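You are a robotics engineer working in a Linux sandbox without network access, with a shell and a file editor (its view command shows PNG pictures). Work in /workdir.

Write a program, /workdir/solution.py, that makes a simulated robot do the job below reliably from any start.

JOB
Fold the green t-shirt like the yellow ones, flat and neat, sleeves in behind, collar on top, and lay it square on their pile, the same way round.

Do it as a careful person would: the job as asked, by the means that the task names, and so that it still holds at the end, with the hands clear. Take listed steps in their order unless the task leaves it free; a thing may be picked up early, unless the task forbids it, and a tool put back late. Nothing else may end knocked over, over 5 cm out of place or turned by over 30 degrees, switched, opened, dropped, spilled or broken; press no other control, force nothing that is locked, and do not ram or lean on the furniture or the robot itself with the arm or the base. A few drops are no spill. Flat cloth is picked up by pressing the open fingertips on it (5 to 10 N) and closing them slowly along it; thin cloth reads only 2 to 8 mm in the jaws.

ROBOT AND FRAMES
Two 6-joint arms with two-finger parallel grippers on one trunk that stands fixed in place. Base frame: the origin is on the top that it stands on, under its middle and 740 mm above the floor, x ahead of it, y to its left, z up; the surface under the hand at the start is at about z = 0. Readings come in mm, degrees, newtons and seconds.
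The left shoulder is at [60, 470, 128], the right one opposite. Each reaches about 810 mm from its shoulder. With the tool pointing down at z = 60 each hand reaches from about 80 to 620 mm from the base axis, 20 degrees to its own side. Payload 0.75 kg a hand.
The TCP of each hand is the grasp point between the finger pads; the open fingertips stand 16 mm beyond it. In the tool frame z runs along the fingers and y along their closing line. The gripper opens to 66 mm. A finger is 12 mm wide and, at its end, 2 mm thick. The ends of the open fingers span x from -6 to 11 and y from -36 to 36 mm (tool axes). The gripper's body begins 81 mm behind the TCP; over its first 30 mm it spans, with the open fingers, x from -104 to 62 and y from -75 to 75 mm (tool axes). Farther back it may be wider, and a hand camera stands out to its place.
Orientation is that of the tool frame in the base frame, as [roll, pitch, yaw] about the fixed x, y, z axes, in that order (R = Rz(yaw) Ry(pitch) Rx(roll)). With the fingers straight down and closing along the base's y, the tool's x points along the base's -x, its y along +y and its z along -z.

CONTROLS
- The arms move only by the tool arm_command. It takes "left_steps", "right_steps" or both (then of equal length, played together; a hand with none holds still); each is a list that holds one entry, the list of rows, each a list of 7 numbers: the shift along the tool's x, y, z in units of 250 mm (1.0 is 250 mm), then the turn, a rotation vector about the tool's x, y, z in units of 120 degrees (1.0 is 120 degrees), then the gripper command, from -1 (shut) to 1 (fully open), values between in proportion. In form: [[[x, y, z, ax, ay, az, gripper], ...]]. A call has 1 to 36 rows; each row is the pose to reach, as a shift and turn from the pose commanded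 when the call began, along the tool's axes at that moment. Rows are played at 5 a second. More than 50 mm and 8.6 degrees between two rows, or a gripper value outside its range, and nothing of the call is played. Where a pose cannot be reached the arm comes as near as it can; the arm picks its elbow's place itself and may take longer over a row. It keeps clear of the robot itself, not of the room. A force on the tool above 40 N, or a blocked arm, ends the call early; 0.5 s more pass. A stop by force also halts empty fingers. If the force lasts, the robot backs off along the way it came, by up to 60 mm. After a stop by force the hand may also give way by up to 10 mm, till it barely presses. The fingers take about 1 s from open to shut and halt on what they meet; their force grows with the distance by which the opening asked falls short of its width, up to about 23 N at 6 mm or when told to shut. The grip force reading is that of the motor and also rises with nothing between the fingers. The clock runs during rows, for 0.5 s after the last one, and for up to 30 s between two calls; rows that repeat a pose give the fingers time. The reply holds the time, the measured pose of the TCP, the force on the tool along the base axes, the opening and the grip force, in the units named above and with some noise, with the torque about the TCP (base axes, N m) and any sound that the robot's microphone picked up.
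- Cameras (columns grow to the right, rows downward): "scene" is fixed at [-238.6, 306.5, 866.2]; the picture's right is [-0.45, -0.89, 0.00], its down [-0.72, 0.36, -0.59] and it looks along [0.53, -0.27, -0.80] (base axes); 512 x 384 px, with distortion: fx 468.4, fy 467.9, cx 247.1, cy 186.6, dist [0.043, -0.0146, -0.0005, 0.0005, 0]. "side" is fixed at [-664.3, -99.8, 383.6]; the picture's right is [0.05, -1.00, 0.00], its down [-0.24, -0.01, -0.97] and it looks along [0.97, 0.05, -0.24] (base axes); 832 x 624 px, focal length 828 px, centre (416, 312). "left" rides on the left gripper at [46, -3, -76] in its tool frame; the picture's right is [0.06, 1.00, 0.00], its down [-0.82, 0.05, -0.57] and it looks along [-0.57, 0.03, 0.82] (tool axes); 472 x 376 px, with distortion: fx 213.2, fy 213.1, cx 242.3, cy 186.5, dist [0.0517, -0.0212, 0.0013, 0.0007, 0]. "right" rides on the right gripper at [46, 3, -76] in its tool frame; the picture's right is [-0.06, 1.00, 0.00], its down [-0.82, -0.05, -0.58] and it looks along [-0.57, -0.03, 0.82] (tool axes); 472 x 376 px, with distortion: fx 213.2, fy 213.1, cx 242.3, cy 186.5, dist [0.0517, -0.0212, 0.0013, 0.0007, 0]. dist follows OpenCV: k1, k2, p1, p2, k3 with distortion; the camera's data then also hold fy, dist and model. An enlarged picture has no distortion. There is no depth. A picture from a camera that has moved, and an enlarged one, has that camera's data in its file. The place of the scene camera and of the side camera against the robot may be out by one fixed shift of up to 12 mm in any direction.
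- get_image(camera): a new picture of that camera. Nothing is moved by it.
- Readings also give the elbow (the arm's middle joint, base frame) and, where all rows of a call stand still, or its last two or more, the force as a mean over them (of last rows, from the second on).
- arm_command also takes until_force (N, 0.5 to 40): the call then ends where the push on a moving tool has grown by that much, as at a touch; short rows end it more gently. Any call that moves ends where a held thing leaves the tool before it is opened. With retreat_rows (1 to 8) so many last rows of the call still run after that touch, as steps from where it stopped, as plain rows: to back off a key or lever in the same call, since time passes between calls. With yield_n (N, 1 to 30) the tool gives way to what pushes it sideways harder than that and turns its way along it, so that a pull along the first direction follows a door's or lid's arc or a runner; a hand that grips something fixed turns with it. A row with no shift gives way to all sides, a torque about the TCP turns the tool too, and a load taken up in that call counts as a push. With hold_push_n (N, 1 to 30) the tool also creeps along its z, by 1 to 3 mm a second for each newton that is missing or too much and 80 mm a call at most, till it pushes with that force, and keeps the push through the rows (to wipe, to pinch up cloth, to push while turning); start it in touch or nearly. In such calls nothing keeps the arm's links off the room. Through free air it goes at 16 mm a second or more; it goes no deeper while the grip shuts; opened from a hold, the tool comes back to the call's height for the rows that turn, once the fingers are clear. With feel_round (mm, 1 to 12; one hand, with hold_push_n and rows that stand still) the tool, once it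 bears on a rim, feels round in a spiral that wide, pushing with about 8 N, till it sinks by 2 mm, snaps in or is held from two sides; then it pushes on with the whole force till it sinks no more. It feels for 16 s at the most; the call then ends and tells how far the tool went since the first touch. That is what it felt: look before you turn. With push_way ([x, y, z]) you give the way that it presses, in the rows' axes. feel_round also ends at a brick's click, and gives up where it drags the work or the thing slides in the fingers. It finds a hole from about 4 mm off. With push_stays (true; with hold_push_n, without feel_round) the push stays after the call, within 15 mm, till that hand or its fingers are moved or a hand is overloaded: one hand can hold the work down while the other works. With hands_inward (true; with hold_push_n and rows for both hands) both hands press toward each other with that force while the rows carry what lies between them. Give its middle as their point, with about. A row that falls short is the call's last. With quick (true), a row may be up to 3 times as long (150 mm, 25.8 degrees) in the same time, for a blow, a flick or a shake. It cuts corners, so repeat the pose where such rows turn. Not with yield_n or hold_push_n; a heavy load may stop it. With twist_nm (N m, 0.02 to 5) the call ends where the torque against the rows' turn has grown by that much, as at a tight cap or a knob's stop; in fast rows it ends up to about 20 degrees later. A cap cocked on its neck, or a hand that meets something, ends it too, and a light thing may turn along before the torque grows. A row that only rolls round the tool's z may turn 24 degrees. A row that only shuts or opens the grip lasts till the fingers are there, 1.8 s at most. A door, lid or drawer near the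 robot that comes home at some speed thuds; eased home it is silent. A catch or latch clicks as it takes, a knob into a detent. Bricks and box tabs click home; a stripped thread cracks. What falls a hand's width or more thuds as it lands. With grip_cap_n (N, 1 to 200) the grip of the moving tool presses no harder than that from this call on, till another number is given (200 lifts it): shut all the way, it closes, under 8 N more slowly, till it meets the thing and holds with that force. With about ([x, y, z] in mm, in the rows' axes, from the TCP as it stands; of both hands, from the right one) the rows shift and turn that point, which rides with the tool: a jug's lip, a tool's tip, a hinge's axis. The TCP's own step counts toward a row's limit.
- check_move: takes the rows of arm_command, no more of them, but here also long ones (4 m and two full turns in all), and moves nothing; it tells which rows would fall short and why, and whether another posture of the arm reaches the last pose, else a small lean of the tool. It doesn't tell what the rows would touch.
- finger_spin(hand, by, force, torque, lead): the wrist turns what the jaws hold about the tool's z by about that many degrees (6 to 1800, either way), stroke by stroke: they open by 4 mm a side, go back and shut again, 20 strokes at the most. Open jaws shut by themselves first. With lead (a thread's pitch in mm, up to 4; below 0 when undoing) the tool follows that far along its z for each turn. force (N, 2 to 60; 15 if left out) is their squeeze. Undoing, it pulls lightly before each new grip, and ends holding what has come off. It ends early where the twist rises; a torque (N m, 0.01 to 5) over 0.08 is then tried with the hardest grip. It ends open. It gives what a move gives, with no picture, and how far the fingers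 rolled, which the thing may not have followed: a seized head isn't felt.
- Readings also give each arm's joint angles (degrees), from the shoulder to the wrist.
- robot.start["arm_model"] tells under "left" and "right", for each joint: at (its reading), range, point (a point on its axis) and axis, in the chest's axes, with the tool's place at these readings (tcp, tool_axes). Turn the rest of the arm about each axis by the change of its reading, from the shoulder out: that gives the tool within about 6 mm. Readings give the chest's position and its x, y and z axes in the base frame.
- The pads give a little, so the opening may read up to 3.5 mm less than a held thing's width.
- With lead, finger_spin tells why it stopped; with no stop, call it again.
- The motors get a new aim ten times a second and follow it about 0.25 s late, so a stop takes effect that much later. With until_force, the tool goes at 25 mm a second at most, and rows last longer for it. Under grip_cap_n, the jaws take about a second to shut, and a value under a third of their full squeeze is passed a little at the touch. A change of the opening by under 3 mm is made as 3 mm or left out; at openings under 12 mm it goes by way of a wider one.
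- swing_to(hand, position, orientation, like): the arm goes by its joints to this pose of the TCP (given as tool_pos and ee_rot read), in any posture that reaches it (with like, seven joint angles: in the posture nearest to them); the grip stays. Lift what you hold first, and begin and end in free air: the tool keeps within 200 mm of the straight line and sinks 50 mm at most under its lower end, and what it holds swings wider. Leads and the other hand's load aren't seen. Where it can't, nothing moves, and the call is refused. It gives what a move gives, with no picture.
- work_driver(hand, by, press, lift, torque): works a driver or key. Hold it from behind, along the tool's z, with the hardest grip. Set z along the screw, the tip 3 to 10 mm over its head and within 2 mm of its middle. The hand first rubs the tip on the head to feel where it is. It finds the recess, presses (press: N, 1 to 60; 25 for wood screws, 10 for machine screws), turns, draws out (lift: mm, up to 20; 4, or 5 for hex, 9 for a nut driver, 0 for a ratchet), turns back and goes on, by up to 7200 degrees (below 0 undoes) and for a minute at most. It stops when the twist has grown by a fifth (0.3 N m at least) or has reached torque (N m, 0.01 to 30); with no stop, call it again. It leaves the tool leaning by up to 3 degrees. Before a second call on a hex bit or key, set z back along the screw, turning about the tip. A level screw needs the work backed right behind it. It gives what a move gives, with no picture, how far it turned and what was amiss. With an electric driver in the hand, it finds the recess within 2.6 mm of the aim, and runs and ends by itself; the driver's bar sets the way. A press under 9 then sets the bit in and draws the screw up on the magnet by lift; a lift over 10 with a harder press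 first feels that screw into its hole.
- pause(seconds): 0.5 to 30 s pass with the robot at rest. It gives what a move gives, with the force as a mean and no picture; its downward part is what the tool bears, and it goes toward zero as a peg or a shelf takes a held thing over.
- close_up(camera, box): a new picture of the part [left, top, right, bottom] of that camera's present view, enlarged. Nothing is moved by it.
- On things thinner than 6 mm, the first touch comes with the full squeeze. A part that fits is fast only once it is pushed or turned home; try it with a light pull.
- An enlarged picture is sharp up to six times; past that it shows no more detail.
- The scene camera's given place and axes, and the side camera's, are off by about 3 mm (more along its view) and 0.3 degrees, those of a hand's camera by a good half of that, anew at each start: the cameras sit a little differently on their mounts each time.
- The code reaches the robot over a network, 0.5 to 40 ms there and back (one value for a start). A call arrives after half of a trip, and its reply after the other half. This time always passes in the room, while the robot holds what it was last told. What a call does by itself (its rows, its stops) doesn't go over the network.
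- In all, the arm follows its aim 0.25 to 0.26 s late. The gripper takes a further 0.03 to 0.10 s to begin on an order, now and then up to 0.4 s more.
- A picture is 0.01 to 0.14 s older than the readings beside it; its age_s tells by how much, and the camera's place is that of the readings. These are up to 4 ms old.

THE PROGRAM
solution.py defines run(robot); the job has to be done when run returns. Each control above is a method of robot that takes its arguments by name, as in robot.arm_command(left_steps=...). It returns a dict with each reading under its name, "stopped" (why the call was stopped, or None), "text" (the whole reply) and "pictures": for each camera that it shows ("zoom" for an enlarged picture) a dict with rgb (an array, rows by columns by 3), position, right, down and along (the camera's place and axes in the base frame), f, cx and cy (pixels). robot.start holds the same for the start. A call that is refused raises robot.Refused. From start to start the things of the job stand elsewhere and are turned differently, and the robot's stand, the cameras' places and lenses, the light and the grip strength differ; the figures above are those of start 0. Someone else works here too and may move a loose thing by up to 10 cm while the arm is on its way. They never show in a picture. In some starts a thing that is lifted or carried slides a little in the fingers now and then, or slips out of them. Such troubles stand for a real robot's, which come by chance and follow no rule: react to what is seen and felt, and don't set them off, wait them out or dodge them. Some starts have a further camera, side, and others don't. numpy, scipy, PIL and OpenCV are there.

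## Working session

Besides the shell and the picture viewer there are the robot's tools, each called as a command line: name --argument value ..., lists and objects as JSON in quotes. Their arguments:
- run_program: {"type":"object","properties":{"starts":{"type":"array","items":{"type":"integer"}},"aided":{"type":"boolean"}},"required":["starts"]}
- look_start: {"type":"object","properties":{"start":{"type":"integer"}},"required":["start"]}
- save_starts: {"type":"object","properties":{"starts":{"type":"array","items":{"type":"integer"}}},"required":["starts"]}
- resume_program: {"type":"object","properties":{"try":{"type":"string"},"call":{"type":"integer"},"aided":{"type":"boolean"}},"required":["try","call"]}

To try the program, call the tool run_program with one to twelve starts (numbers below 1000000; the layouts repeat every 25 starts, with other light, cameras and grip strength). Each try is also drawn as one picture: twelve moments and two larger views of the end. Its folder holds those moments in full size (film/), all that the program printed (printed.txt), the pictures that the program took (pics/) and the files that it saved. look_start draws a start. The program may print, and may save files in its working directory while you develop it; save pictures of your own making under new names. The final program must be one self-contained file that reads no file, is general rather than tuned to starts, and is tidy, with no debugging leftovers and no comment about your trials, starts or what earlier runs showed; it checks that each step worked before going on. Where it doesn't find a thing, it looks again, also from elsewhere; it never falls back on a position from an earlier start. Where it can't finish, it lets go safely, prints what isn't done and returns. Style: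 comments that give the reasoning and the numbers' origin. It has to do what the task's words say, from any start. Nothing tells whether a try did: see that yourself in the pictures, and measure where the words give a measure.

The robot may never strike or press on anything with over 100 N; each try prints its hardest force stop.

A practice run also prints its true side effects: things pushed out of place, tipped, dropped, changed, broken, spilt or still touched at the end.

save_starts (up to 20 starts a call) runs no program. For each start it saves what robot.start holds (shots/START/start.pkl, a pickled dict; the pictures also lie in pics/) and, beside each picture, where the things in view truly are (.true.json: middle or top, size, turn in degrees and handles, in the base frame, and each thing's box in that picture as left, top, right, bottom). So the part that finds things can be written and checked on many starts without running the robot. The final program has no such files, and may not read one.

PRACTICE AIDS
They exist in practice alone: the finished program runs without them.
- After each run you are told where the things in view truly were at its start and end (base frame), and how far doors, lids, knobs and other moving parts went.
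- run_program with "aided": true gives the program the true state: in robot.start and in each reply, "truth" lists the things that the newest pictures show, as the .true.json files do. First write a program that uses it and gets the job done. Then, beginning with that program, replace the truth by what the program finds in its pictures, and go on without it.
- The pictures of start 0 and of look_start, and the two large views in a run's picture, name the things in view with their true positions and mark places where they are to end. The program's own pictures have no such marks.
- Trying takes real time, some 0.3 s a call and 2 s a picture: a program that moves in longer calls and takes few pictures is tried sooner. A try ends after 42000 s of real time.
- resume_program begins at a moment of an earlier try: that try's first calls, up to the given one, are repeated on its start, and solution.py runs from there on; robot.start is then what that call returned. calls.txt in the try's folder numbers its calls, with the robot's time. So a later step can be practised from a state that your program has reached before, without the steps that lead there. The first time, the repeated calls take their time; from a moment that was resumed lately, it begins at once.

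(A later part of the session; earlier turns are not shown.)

View /workdir/view/sheet.jpg

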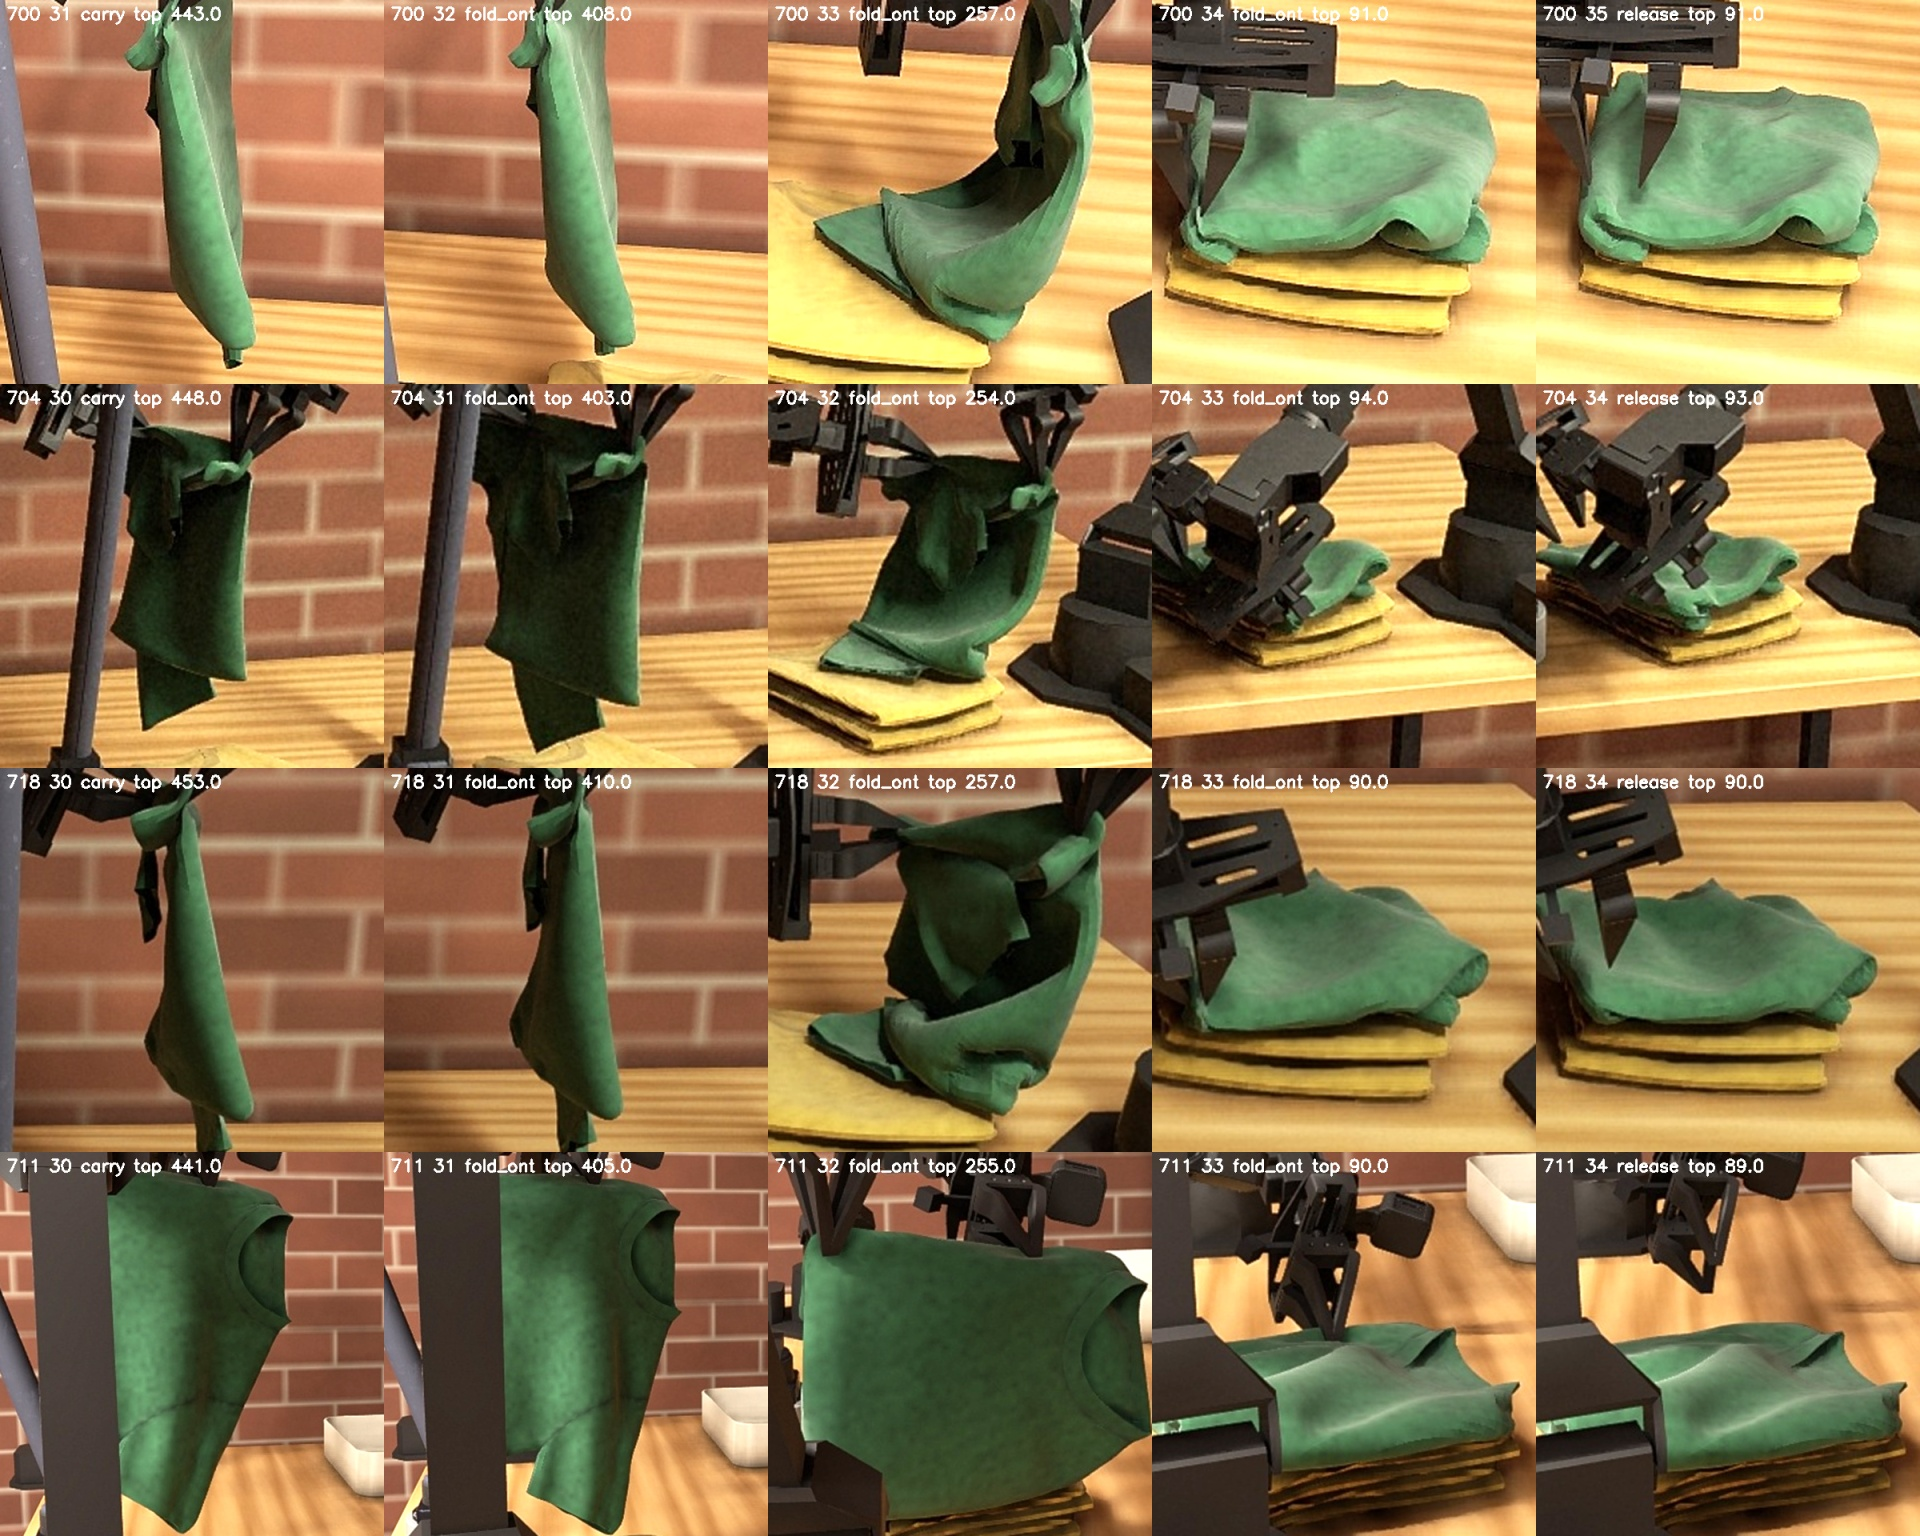

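```bash
cd /workdir; wc -l src/*.py dev/*.py; ls tools runs | head -150
```

```text
    72 src/a_head.py
    72 src/b_kin.py
   136 src/c_arms.py
   161 src/d_view.py
   183 src/e_see.py
   100 src/f_room.py
   301 src/g_skills.py
   115 src/h_shirt.py
   348 src/i_job.py
    24 dev/aided1.py
    13 dev/b21.py
     2 dev/cfg.py
   128 dev/hooks.py
   116 dev/s1.py
     9 dev/var1.py
    13 dev/var2.py
    13 dev/var3.py
    20 dev/var4.py
    19 dev/var5.py
    30 dev/var6.py
  1875 total
runs:
002_start1
004_start1
005_start0
005_start1
005_start19
005_start2
005_start5
005_start8
006_start12
006_start14
006_start15
006_start18
006_start19
006_start21
006_start22
006_start23
006_start25
006_start5
006_start8
006_start9
007_start0
008_start10
008_start11
008_start13
008_start16
008_start17
008_start20
008_start24
008_start27
008_start3
008_start4
008_start6
008_start7
009_start100
009_start101
009_start102
009_start103
009_start104
009_start105
009_start106
009_start107
009_start109
009_start115
009_start116
009_start121
010_start100
011_start101
012_start200
012_start201
012_start202
012_start203
012_start206
012_start207
012_start208
012_start209
012_start211
012_start212
012_start214
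012_start218
013_start300
013_start301
013_start302
013_start303
013_start304
013_start310
013_start313
013_start314
013_start317
013_start319
013_start322
013_start323
014_start405
014_start406
014_start407
014_start408
014_start409
014_start411
014_start412
014_start415
014_start416
014_start418
014_start420
014_start421
015_start505
015_start506
015_start507
015_start508
015_start509
015_start510
015_start511
015_start512
015_start513
015_start514
015_start518
015_start521
016_start600
016_start601
016_start602
016_start603
016_start604
016_start609
016_start613
016_start615
016_start616
016_start617
016_start619
016_start622
017_start609
018_start609
019_start609
020_start609
021_start700
021_start702
021_start703
021_start704
021_start707
021_start709
021_start710
021_start711
021_start713
021_start716
021_start718
021_start720

tools:
after.py
ba.py
baskets.py
build.py
cam.py
chk.sh
colours.py
crop.py
dry.py
el2d.py
ends.py
halves.py
kin_all.sh
lags.py
last.sh
lib.py
montage.py
necks.py
nips.py
off1.py
off2.py
off3.py
off4.py
off5.py
```

```bash
cd /workdir; cat src/a_head.py src/b_kin.py src/c_arms.py
```

```text
"""Fold the green t-shirt like the yellow ones and lay it on their pile.

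Units: mm, degrees, base frame.
"""
import contextlib
import itertools

import cv2
import numpy as np
from scipy import ndimage, optimize, special
from scipy.spatial.transform import Rotation as Rot

HANDS = L, R = 'left', 'right'
SIDE, OTHER = {L: 1, R: -1}, {L: R, R: L}


class Setback(Exception):
    """A step did not work; the shirt has to be looked at anew."""


class Blocked(Setback):
    """A move was not begun, because it is out of reach or its way is not free."""


def demand(condition, complaint):
    if not condition:
        raise Setback(complaint)


def unit(degrees):
    return np.array([np.cos(np.radians(degrees)), np.sin(np.radians(degrees))])


def heading(v):
    return float(np.degrees(np.arctan2(v[1], v[0])))


def wrap(degrees, period=360):
    return (degrees + period / 2) % period - period / 2


def norm(v):
    return np.linalg.norm(v, axis=-1)


def at(xy, z):
    return np.array([xy[0], xy[1], z], float)


def placed(points, origin, turn):
    """Plane points, turned about zero and then shifted to origin."""
    c, s = unit(turn)
    return np.asarray(points, float) @ np.array([[c, s], [-s, c]]) + origin


def along(points, spacing=8.):
    """Evenly spread points on a line through the given ones."""
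    return np.vstack([np.linspace(a, b, int(norm(np.subtract(b, a)) / spacing) + 1, endpoint=False)
                      for a, b in zip(points, points[1:])])


class Lie:
    """How a thing lies: the origin and heading of its own frame on the table."""

    def __init__(self, origin, turn):
        self.origin, self.turn = origin, turn

    def world(self, points):
        return placed(points, self.origin, self.turn)

    def own(self, points):
        return placed(points - self.origin, 0, -self.turn)

# ---------------------------------------------------------------- kinematics
# Lengths and joint ranges are those of robot.start["arm_model"]. The upper arm is bent, so the
# line from shoulder to elbow leans 11.3 degrees more than the shoulder joint reads.
SHOULDER = {h: np.array([60., 470. * SIDE[h], 128.]) for h in HANDS}
UPPER_ARM, FOREARM, HAND, CRANK = 305.9, 300., 200., 11.3
# The elbow is kept 20 degrees short of straight, where the arm would crawl.
JOINT_MIN = np.array([-175, -104, 22, -175, -105, -175])
JOINT_MAX = np.array([175, 70, 178, 175, 126, 175])
OPEN, FINGERTIP = 66., 16.    # full opening; how far the fingertips stand beyond the TCP


def rot_y(degrees):
    c, s = unit(degrees)
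    return np.array([[c, 0, s], [0, 1, 0], [-s, 0, c]])


def rot_z(degrees):
    c, s = unit(degrees)
    return np.array([[c, -s, 0], [s, c, 0], [0, 0, 1]])


def forward(hand, q):
    """TCP and tool axes (as columns) at the joint angles q."""
    base = rot_z(q[0])
    fore = base @ rot_y(q[1] + q[2])
    axes = fore @ rot_z(q[3]) @ rot_y(q[4]) @ rot_z(q[5])
    elbow = SHOULDER[hand] + UPPER_ARM * (base @ rot_y(q[1] + CRANK))[:, 2]
    return elbow + FOREARM * fore[:, 2] + HAND * axes[:, 2], axes


def inverse(hand, pos, axes):
    """Joint angles (elbow up) for a pose of the TCP, or None where it is out of reach."""
    wrist = pos - HAND * axes[:, 2] - SHOULDER[hand]
    out = np.hypot(wrist[0], wrist[1])
    span = np.hypot(out, wrist[2])
    if not 60 < span < UPPER_ARM + FOREARM:
        return None
    at_shoulder = np.arccos((UPPER_ARM ** 2 + span ** 2 - FOREARM ** 2) / (2 * UPPER_ARM * span))
    at_elbow = np.arccos((UPPER_ARM ** 2 + FOREARM ** 2 - span ** 2) / (2 * UPPER_ARM * FOREARM))
    q0 = heading(wrist)
    q1 = np.degrees(np.arctan2(out, wrist[2]) - at_shoulder) - CRANK
    q2 = 180 - np.degrees(at_elbow) + CRANK
    rest = (rot_z(q0) @ rot_y(q1 + q2)).T @ axes
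    q3 = wrap(heading(rest[:2, 2]), 180)
    rest = rot_z(q3).T @ rest
    return np.array([q0, q1, q2, q3, heading(rest[[2, 0], 2]), heading(rest[1, [1, 0]])])


def in_reach(q):
    """Whether these joint angles exist and keep 2 degrees off the stops."""
    return q is not None and min((q - JOINT_MIN).min(), (JOINT_MAX - q).min()) > 2


def joint_angles(hand, reading):
    """The six moving joints as forward() counts them; the left arm's rolls read mirrored."""
    q = np.array(reading[hand + '_joint angles'], float)[[0, 1, 3, 4, 5, 6]]
    q[[0, 3, 5]] *= -SIDE[hand]
    return q


def azimuth(hand, pos):
    return heading(np.subtract(pos[:2], SHOULDER[hand][:2]))


def turned(axes, rotvec_degrees):
    return cv2.Rodrigues(np.radians(np.float64(rotvec_degrees)))[0] @ axes


def tool_axes(yaw, lean=(0, 0)):
    """Fingers down and closing across the heading yaw, then leant by so many degrees to x and y."""
    return turned(rot_z(yaw) @ rot_y(180), (lean[1], -lean[0], 0))

# -------------------------------------------------------------------- moving
GRIP = 20.    # N; asked for as a force, the grip is as firm on a thin wad as on a thick one


class Pose:
    """Where a hand's fingertips are to be, its yaw and lean (see tool_axes), and its opening."""

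    def __init__(self, tip, yaw, lean=(0, 0), opening=OPEN):
        self.tip, self.lean = np.array(tip, float), np.array(lean, float)
        self.yaw, self.opening = yaw, opening

    def but(self, **changes):
        return Pose(**{**vars(self), **changes})

    def moved(self, xy=(0, 0), z=0., **changes):
        return self.but(tip=self.tip + at(xy, z), **changes)

    def toward(self, other, part):
        return Pose(**{k: v + (vars(other)[k] - v) * part for k, v in vars(self).items()})


class Arms:
    """Moves the hands through poses of the base frame and keeps track of what was commanded."""

    def __init__(self, robot):
        self.robot, self.reading = robot, robot.start
        self.offsets, self.room = {h: np.zeros(6) for h in HANDS}, None
        self.commanded = {h: self.read_pose(h) for h in HANDS}
        self.pose = {h: Pose(self.tip(h), heading(-self.commanded[h][1][:2, 0]), opening=self.width(h))
                     for h in HANDS}

    def read_pose(self, hand):
        return (np.array(self.reading[hand + '_tool_pos'], float),
                Rot.from_euler('xyz', self.reading[hand + '_ee_rot'], degrees=True).as_matrix())

    def tip(self, hand):
        """Where the fingertips truly are: the reading, corrected by the joints' offsets."""
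        q = joint_angles(hand, self.reading)
        tcp, axes = forward(hand, q + self.offsets[hand])
        return self.read_pose(hand)[0] + tcp - forward(hand, q)[0] + FINGERTIP * axes[:, 2]

    def width(self, hand):
        return self.reading[hand + '_gripper_width']

    def holds(self, hand):
        """Empty jaws shut to 0.0; the thinnest pinch of cloth reads over a millimetre."""
        return self.pose[hand].opening == 0 and self.width(hand) > 0.6

    def body(self, hand):
        return body(hand, joint_angles(hand, self.reading) + self.offsets[hand])

    def clearance(self, bodies):
        gaps = [self.room.clearance(balls) for balls in bodies.values()] if self.room else []
        return min([gap_between(*bodies.values())] + gaps)

    def joints_for(self, hand, pose, most_tilt=130):
        """Joint readings for a pose. High or far poses are reached by tilting the tool outward."""
        upright, across = tool_axes(pose.yaw, pose.lean), at(unit(azimuth(hand, pose.tip) - 90), 0)
        swing = turned(np.eye(3), 3 * across)
        axes = upright
        for _ in range(0, most_tilt + 1, 3):
            q = inverse(hand, pose.tip - FINGERTIP * axes[:, 2], axes)
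            if q is not None and in_reach(q - self.offsets[hand]):
                return q - self.offsets[hand]
            axes = swing @ axes
        return None

    def move(self, *legs, step=45., **touch):
        """Go through the legs (hand -> Pose; 'step' -> mm a row) on straight lines, both hands at once."""
        hands = [h for h in HANDS if any(h in leg for leg in legs)]
        if not hands:
            return
        now, aims = dict(self.pose), []
        for leg in legs:
            end = {h: leg.get(h, now[h]) for h in hands}
            count = max(max(norm(end[h].tip - now[h].tip) / leg.get('step', step),
                            norm(at(end[h].lean - now[h].lean, end[h].yaw - now[h].yaw)) / 7.5)
                        for h in hands)
            count = max(int(np.ceil(count)), 1)
            aims += [{h: now[h].toward(end[h], k / count) for h in hands} for k in range(1, count + 1)]
            now = end
        rows = self.rows_for(aims)
        for first in range(0, len(rows), 36):
            self.play(rows[first:first + 36], touch)

    def rows_for(self, aims):
        """hand -> (TCP, axes, Pose) for each row, with rows added where a step would be too long."""
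        rows, last = [], dict(self.commanded)
        bodies = {h: self.body(h) for h in HANDS}
        # A hand that is already too close to something may still move away from it.
        least = min(self.clearance(bodies) - 5, -5)
        for aim in aims:
            goal = {}
            for hand, pose in aim.items():
                q = self.joints_for(hand, pose)
                if q is None:
                    raise Blocked(f'the {hand} hand cannot reach {pose.tip.round()}')
                goal[hand], bodies[hand] = forward(hand, q), body(hand, q + self.offsets[hand])
            if self.clearance(bodies) < least:
                raise Blocked('the way of a hand is not free')
            shift = {h: goal[h][0] - last[h][0] for h in aim}
            turn = {h: Rot.from_matrix(goal[h][1] @ last[h][1].T).as_rotvec(degrees=True) for h in aim}
            count = 1 + int(max(max(norm(shift[h]) / 49.5, norm(turn[h]) / 8.5) for h in aim))
            for part in np.arange(1, count + 1) / count:
                rows.append({h: (last[h][0] + part * shift[h], turned(last[h][1], part * turn[h]), aim[h])
                             for h in aim})
            last = goal
        return rows

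    def play(self, rows, touch):
        steps = {}
        for hand in rows[0]:
            origin, frame = self.commanded[hand]
            steps[hand + '_steps'] = [[
                [*map(float, frame.T @ (pos - origin) / 250),
                 *map(float, Rot.from_matrix(frame.T @ axes).as_rotvec(degrees=True) / 120),
                 float(np.clip(2 * pose.opening / OPEN - 1, -1, 1))]
                for pos, axes, pose in (row[hand] for row in rows)]]
        try:
            self.reading = self.robot.arm_command(**steps, **touch, grip_cap_n=GRIP)
        except self.robot.Refused as refusal:
            raise Blocked(str(refusal)) from refusal
        # Lag and friction leave a hand up to 30 mm off its aim; more than that is a row that fell short.
        short = ('out of reach' in self.reading['text']
                 or max(norm(self.read_pose(h)[0] - rows[-1][h][0]) for h in rows[0]) > 45)
        if not (self.reading['stopped'] or short):
            for hand, (pos, axes, pose) in rows[-1].items():
                self.commanded[hand], self.pose[hand] = (pos, axes), pose
            return
        reached = min(rows, key=lambda row: sum(norm(self.read_pose(h)[0] - row[h][0]) for h in row))
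        for hand, (pos, axes, pose) in reached.items():
            # A stop makes the reading the new aim; a touch on the way down leaves the aim on that way.
            self.commanded[hand] = (at(pos, self.read_pose(hand)[0][2]), axes) if touch else self.read_pose(hand)
            self.pose[hand] = pose.but(tip=self.tip(hand))
        raise Setback(self.reading['stopped'] or 'a hand fell short of its aim')
```

```bash
cd /workdir; cat src/d_view.py src/e_see.py
```

```text
# ------------------------------------------------------------------- cameras
class View:
    """One picture and the place of its camera."""

    def __init__(self, camera, picture, reading):
        self.camera, self.rgb = camera, picture['rgb']
        self.focal = np.array([picture['f'], picture.get('fy') or picture['f']], float)
        self.centre = np.array([picture['cx'], picture['cy']], float)
        self.dist = np.array(np.zeros(5) if picture.get('dist') is None else picture['dist'], float)
        self.given = (np.array(picture['position'], float),
                      np.array([picture[k] for k in ('right', 'down', 'along')], float).T)
        self.pos, self.axes = self.given
        self.clear = np.ones(self.rgb.shape[:2], np.uint8)
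        if camera in HANDS:
            self.joints = joint_angles(camera, reading)
            tcp, tool = forward(camera, self.joints)
            self.mount = tool.T @ (self.pos - tcp), tool.T @ self.axes
            self.hide_fingers(reading[camera + '_gripper_width'])

    def hide_fingers(self, opening):
        """Blank the hand's own fingers: two wedges from the fingertips to the picture's rim."""
        rows, cols = self.clear.shape
        offset, axes = self.mount
        for side in (-1, 1):
            tip = (np.array([0, side * (opening / 2 - 7), 16]) - offset) @ axes
            u, v = tip[:2] / tip[2] * self.focal + self.centre - (0, 26)
            inner = u + side * 0.3 * (rows - v) * (opening > 15)
            wedge = [(u, v), (u + side * cols, v + 10), (u + side * cols, rows), (inner, rows)]
            cv2.fillPoly(self.clear, [np.int32(wedge)], 0)

    def correct(self, error):
        """Place the camera by its error: turn (3), shift (3) and the arm's joint offsets (6)."""
        pos, axes = self.given
        if self.camera in HANDS:
            tcp, tool = forward(self.camera, self.joints + error[6:])
            pos, axes = tcp + tool @ self.mount[0], tool @ self.mount[1]
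        self.pos = pos + axes @ error[3:6]
        self.axes = axes @ turned(np.eye(3), error[:3])

    def pixels(self, points):
        """Where points show in the picture; far outside it for those that are not in view."""
        p = ((points - self.pos) @ self.axes).astype(np.float32)
        depth = np.maximum(p[..., 2], 1)
        x, y = p[..., 0] / depth, p[..., 1] / depth
        r2 = np.minimum(x * x + y * y, 9)
        k1, k2, p1, p2, k3 = self.dist.astype(np.float32)
        gain = 1 + r2 * (k1 + r2 * (k2 + r2 * k3))
        uv = np.stack([x * gain + 2 * p1 * x * y + p2 * (r2 + 2 * x * x),
                       y * gain + 2 * p2 * x * y + p1 * (r2 + 2 * y * y)], -1)
        uv = (uv * self.focal + self.centre).astype(np.float32)
        uv[(p[..., 2] < 1) | (r2 > 2.6)] = -1000    # beyond the corners the lens model folds back
        return uv

    def rays(self, uv):
        """Unit rays through pixels, in the camera's own axes."""
        matrix = np.array([[self.focal[0], 0, self.centre[0]],
                           [0, self.focal[1], self.centre[1]], [0, 0, 1]])
        xy = cv2.undistortPoints(np.float64(uv).reshape(-1, 1, 2), matrix, self.dist).reshape(-1, 2)
        ray = np.c_[xy, np.ones(len(xy))]
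        return ray / norm(ray)[:, None]

    def sample(self, points):
        """The colours at a grid of points, and which of these points are in the clear picture."""
        uv = self.pixels(points)
        rgb = cv2.remap(self.rgb, uv, None, cv2.INTER_LINEAR, borderMode=cv2.BORDER_REPLICATE)
        return rgb.astype(np.float32), cv2.remap(self.clear, uv, None, cv2.INTER_NEAREST) > 0


def plane(xs, ys, zs):
    """A grid of points; one of the three coordinates is a single number."""
    return np.stack(np.meshgrid(xs, ys, zs, indexing='ij'), -1).squeeze().astype(np.float32)


def landmarks(view, grid):
    """SIFT features of a view that is first flattened on a plane, so that all views look alike."""
    rgb, seen = view.sample(grid)
    seen = cv2.erode(np.uint8(seen & (rgb.max(-1) > 40)), np.ones((7, 7), np.uint8))
    # Blue shows wood grain and mortar best; the logarithm evens out the cameras' brightness.
    grey = np.uint8(np.clip(70 * np.log(rgb @ np.float32([.15, .3, .75]) + 10) - 140, 0, 255))
    keys, looks = cv2.SIFT_create(600, contrastThreshold=0.008).detectAndCompute(grey, seen)
    if len(keys) < 3:
        return None
    spots = np.float32([k.pt for k in keys])[:, None]
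    points = cv2.remap(grid, spots, None, cv2.INTER_LINEAR)[:, 0]
    return points, view.rays(view.pixels(points)), looks


def matches(views, grid, gate):
    """Pairs of like features at most gate apart on the plane: view, view, ray, ray in each row."""
    marks = [(i, m) for i, m in enumerate(landmarks(v, grid) for v in views) if m]
    found = [np.zeros((0, 8))]
    for n, (i, (points_i, rays_i, looks_i)) in enumerate(marks):
        for j, (points_j, rays_j, looks_j) in marks[:n]:
            unlike = (looks_i ** 2).sum(1)[:, None] + (looks_j ** 2).sum(1) - 2 * looks_i @ looks_j.T
            apart = (points_i ** 2).sum(1)[:, None] + (points_j ** 2).sum(1) - 2 * points_i @ points_j.T
            unlike[apart > gate ** 2] = 1e6
            best = unlike.argmin(1)
            first, second = np.partition(unlike, 1, axis=1)[:, :2].T
            # Lowe's ratio test (0.7, squared), and each must be the other's best match.
            ok = (first < 0.5 * second) & (first < 220 ** 2)
            ok &= unlike.argmin(0)[best] == np.arange(len(best))
            found.append(np.c_[np.tile((i, j), (ok.sum(), 1)), rays_i[ok], rays_j[best[ok]]])
    return np.vstack(found)


def calibrate(views, wall):
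    """Find each camera's error (see View.correct) by making all views agree with each other.

    The hands' cameras are turned by degrees against their readings, which is centimetres on the
    table. A constant offset in each joint explains that, and it tells where the fingers truly are.
    """
    cameras = sorted({v.camera for v in views})
    # Spreads to be expected: mounts as the robot's data give them, joints as far as they are off.
    hand = [.2] * 3 + [1.5] * 3 + [1.2, .7, .7, 3, 3, 4]
    fixed = [.25] * 3 + [5.] * 3
    spreads = [hand if c in HANDS else fixed for c in cameras]
    cuts, spread = np.cumsum([len(s) for s in spreads]), np.r_[np.concatenate(spreads), 30.]

    def apply(x):
        errors = dict(zip(cameras, np.split(x, cuts)))
        for view in views:
            view.correct(errors[view.camera])
        return errors

    def misfit(x, pairs, on_wall):
        """How far, as an angle in hand-camera pixels, the two rays of each pair miss each other."""
        apply(x)
        pos, axes = np.array([v.pos for v in views]), np.array([v.axes for v in views])
        i, j = pairs[:, :2].astype(int).T
        a = np.einsum('nij,nj->ni', axes[i], pairs[:, 2:5])
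        b = np.einsum('nij,nj->ni', axes[j], pairs[:, 5:8])
        base = pos[j] - pos[i]
        skew = (base * np.cross(a, b)).sum(1) / np.sqrt(
            (np.cross(base, a) ** 2 + np.cross(base, b) ** 2).sum(1) + 1)
        # Features on the wall must also meet in its plane; those on the table may be at any height.
        far_a = (wall + x[-1] - pos[i, 0]) / np.maximum(a[:, 0], .05)
        far_b = (wall + x[-1] - pos[j, 0]) / np.maximum(b[:, 0], .05)
        gap = (a * far_a[:, None] - b * far_b[:, None] - base)[:, 1:]
        gap *= (2 * np.clip(np.minimum(a[:, 0], b[:, 0]), .3, 1) / (far_a + far_b))[:, None]
        return 213 * np.where(on_wall[:, None], gap, np.c_[skew, 0 * skew])

    x = np.zeros(len(spread))
    # A second round on the corrected views needs only a narrow gate, which keeps like bricks apart.
    for gate, scales in ((110, (20, 20, 10, 10, 5, 5, 3, 3, 2, 2)), (25, (3, 2, 1.5, 1.5, 1, 1))):
        apply(x)
        across = np.arange(-800, 800, 2.5)
        behind = matches(views, plane(wall + x[-1], across, np.arange(0, 600, 2.5)), gate)
        below = matches(views, plane(np.arange(-200, wall, 2.5), across, 10), gate + 15)
        pairs = np.vstack([behind, below])
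        on_wall = np.arange(len(pairs)) < len(behind)
        for scale in scales:    # Gauss-Newton; false matches lose weight as the scale narrows
            miss = misfit(x, pairs, on_wall)
            slope = np.stack([(misfit(x + step, pairs, on_wall) - miss).ravel() / 1e-3
                              for step in 1e-3 * np.eye(len(x))], 1)
            weight = np.repeat((1 + (norm(miss) / scale) ** 2) ** -2, 2) / max(scale, 1.5) ** 2
            x -= np.linalg.solve(slope.T @ (slope * weight[:, None]) + np.diag(spread ** -2),
                                 slope.T @ (weight * miss.ravel()) + x / spread ** 2)
    agreeing = int((norm(misfit(x, pairs, on_wall)) < 1).sum())
    return apply(x), agreeing


# -------------------------------------------------------------------- seeing
CELL = 2.5    # mm; about what a hand camera resolves from 450 mm up
MAP_X, MAP_Y = np.arange(-160, 800, CELL), np.arange(-560, 660, CELL)
FOLDED = np.array([229., 189.])    # length and width of a folded yellow shirt


def cells(points):
    """Row and column of plane points in a map of the table."""
    return (np.asarray(points, float) - (MAP_X[0], MAP_Y[0])) / CELL


def spots(mask):
    """The plane points of the set cells of a map."""
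    return np.argwhere(mask) * CELL + (MAP_X[0], MAP_Y[0])


def outline_of(mask):
    return spots(mask & ~ndimage.binary_erosion(mask))


def lookup(table_map, points):
    return ndimage.map_coordinates(table_map, np.moveaxis(cells(points), -1, 0), order=1, mode='nearest')


def filled(polygon):
    mask = np.zeros((len(MAP_X), len(MAP_Y)), np.uint8)
    cv2.fillPoly(mask, [np.int32(np.round(16 * cells(polygon)[:, ::-1]))], 1, shift=4)
    return mask > 0


def signed_distance(mask):
    """mm to the outline of a mask, below zero inside it."""
    outside, inside = (cv2.distanceTransform(np.uint8(m), cv2.DIST_L2, cv2.DIST_MASK_PRECISE)
                       for m in (~mask, mask))
    return CELL * np.where(mask, .5 - inside, outside - .5)


def largest(mask, thinnest=3, share=1.):
    """The largest patch of a mask and those with at least that share of its area.

    They come without holes and without parts thinner than so many cells.
    """
    mask = cv2.morphologyEx(np.uint8(mask), cv2.MORPH_OPEN, np.ones((thinnest, thinnest), np.uint8))
    outlines = cv2.findContours(mask, cv2.RETR_EXTERNAL, cv2.CHAIN_APPROX_SIMPLE)[0]
    areas = [cv2.contourArea(outline) for outline in outlines]
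    kept = [outline for outline, area in zip(outlines, areas) if area >= share * max(areas)]
    return cv2.drawContours(np.zeros_like(mask), kept, -1, 1, -1) > 0


def tone(rgb):
    """Hue (0 red, 1 yellow), less its rise with brightness. It parts table, wall and yellow shirts."""
    return (rgb[..., 1] - rgb[..., 2]) / np.maximum(rgb[..., 0] - rgb[..., 2], 1) - 0.0016 * rgb[..., 0]


def saturation(rgb):
    return 1 - rgb.min(-1) / np.maximum(rgb.max(-1), 1)


def table_look(view):
    """Tone, saturation and red of the table in a view: cast and exposure differ among pictures."""
    rgb, seen = view.sample(plane(np.arange(-50, 560, 10), np.arange(-400, 400, 10), 0))
    wood = rgb[seen & (saturation(rgb) > .3) & (rgb[..., 0] > np.maximum(rgb[..., 1], 100))]
    if len(wood) < 50:
        return None
    # The tone is taken below the median, since a part of these samples may lie on the yellow shirts.
    return np.percentile(tone(wood), 40), np.median(saturation(wood)), np.median(wood[:, 0])


def greenness(rgb, table=None):
    """+1 on the shirt, -1 off it: nothing else on the table is more green than both red and blue."""
    excess = (rgb[..., 1] - np.maximum(rgb[..., 0], rgb[..., 2] + 3)) / (rgb[..., 1] + 10)
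    return np.clip(excess / 0.08, -1, 1)


def yellowness(rgb, table):
    """The yellow shirts' tone lies 0.13 to 0.2 above the table's; dark pixels have no sure tone."""
    score = np.clip((tone(rgb) - table[0] - 0.08) / 0.03, -1, 1)
    vivid = (saturation(rgb) > 0.65 * table[1]) & (rgb[..., 0] > np.maximum(rgb[..., 1], 110))
    return np.where(vivid, score, -1)


def drabness(rgb, table):
    """The basket has under 0.65 of the table's saturation or, in its own shadow, of its brightness."""
    likeness = np.minimum(saturation(rgb) / table[1], rgb[..., 0] / table[2])
    return np.where(greenness(rgb) < 1, np.clip((.71 - likeness) / .06, -1, 1), -1)


def bareness(rgb, table):
    """The wall's tone lies 0.12 below the table's, and the wall is darker."""
    return np.clip((tone(rgb) + 0.0016 * (rgb[..., 0] - 200) - table[0] + 0.12) / 0.04, -1, 1)


def fuse(views, measure, height, before=None):
    """A map of a measure (-1 to 1) on the level plane at that height; 0 where nothing was seen.

    An earlier map counts as much as a hand's view at 50 degrees from the vertical.
    """
    grid = plane(MAP_X, MAP_Y, height)
    total, weights = (np.zeros(grid.shape[:2]), 1e-5) if before is None else (4e-3 * before, 4e-3)
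    for view in views:
        table = table_look(view)
        if table is None and measure is not greenness:
            continue
        rgb, seen = view.sample(grid)
        score = measure(rgb, table)
        # The robot is black or dark grey: it hides the table rather than tells about it.
        bright = rgb.max(-1)
        robot = (bright < 30) | ((bright < 110) & (saturation(rgb) < .3)) | (rgb[..., 2] > rgb[..., 1])
        seen &= ~(robot & (score < .5))
        # Near and steep views count most: they are the sharpest and err least with height.
        ray = grid - np.float32(view.pos)
        far2 = (ray * ray).sum(-1)
        weight = seen * (view.focal[0] ** 2 * ray[..., 2] ** 4 / far2 ** 3) ** 1.5
        total, weights = total + weight * score, weights + weight
    return np.float32(total / weights)


def far_edge(views):
    """x of the table's far edge, where the wall begins."""
    profile = fuse(views, bareness, 0)[:, abs(MAP_Y + 80) < 260].mean(1)
    return MAP_X[np.cumsum(profile * (MAP_X > 350)).argmax()]


def shading(view, grid):
    """Fine shading without the overall brightness, and where it is in view."""
    rgb, seen = view.sample(grid)
    light = np.log(rgb.sum(-1) + 20)
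    return cv2.GaussianBlur(light, (0, 0), 1) - cv2.GaussianBlur(light, (0, 0), 4), seen


class Pile(Lie):
    """The top yellow shirt: its middle, the heading of its collar and the height of its top."""

    def __init__(self, views, known=None):
        self.top = known.top if known else 40.
        self.find_outline(views, known.turn if known else 0)
        if known:
            return
        steep = [v for v in views if v.camera in HANDS
                 and norm(v.pos[:2] - self.origin) < 1.2 * (v.pos[2] - self.top)]
        self.top = max(np.arange(15., 100, 2), key=lambda z: self.agreement(steep, z))
        self.find_outline(views, 0)
        # The collar is the only marked shading on the shirt.
        marks, count = 0, 1e-3
        for texture, seen in (shading(view, self.grid(self.top)) for view in steep):
            seen = ndimage.binary_erosion(seen, iterations=6, border_value=1)
            marks, count = marks + (abs(texture) * seen).sum(1), count + seen.sum(1)
        thirds = np.array_split(marks / count, 3) if steep else [np.zeros(1)] * 3
        if thirds[0].mean() > thirds[2].mean():
            self.find_outline(views, self.turn + 180)

    def find_outline(self, views, facing):
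        yellow = fuse(views, yellowness, self.top)
        core = largest(cv2.GaussianBlur(yellow, (0, 0), 1) > 0, 15)
        # The core is free of streaks of light grain; the collar's tips lie within 15 mm of it.
        points = spots(largest((yellow > 0) & (signed_distance(core) < 15)))
        demand(len(points) * CELL ** 2 > 100 ** 2, 'the yellow pile is not in view')
        _, size, turn = cv2.minAreaRect(np.float32(points))
        self.turn = wrap(facing + wrap(turn + 90 * (size[1] > size[0]) - facing, 180))
        low, high = np.percentile(placed(points, 0, -self.turn), (.3, 99.7), axis=0)
        # Its shaded round edges are not seen as yellow, nor are the slender ends of the collar's tips.
        low, high = low - (2, 5), high + (11, 5)
        self.whole = high[0] - low[0] > FOLDED[0] - 14 and abs(high[1] - low[1] - FOLDED[1]) < 14
        # Where only the scene camera sees the near end, that end's face seems to add to the length.
        low[0] = max(low[0], high[0] - FOLDED[0] - 3)
        self.origin = placed((low + high) / 2, 0, self.turn)

    def grid(self, height):
        """Points on the shirt, 30 mm in from its edges."""
        half = FOLDED / 2 - 30
        grid = plane(np.arange(-half[0], half[0], 1.5), np.arange(-half[1], half[1], 1.5), height)
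        grid[..., :2] = self.world(grid[..., :2])
        return grid

    def agreement(self, views, height):
        """How well the views' shading coincides at that height; it is best at the true top."""
        layers = [np.clip(texture, -.05, .05) * seen
                  for texture, seen in (shading(v, self.grid(height)) for v in views)]
        return (sum(layers) ** 2 - sum(layer ** 2 for layer in layers)).sum() if layers else 0

    def outline(self):
        return self.world(FOLDED / 2 * [(1, 1), (-1, 1), (-1, -1), (1, -1)])
```

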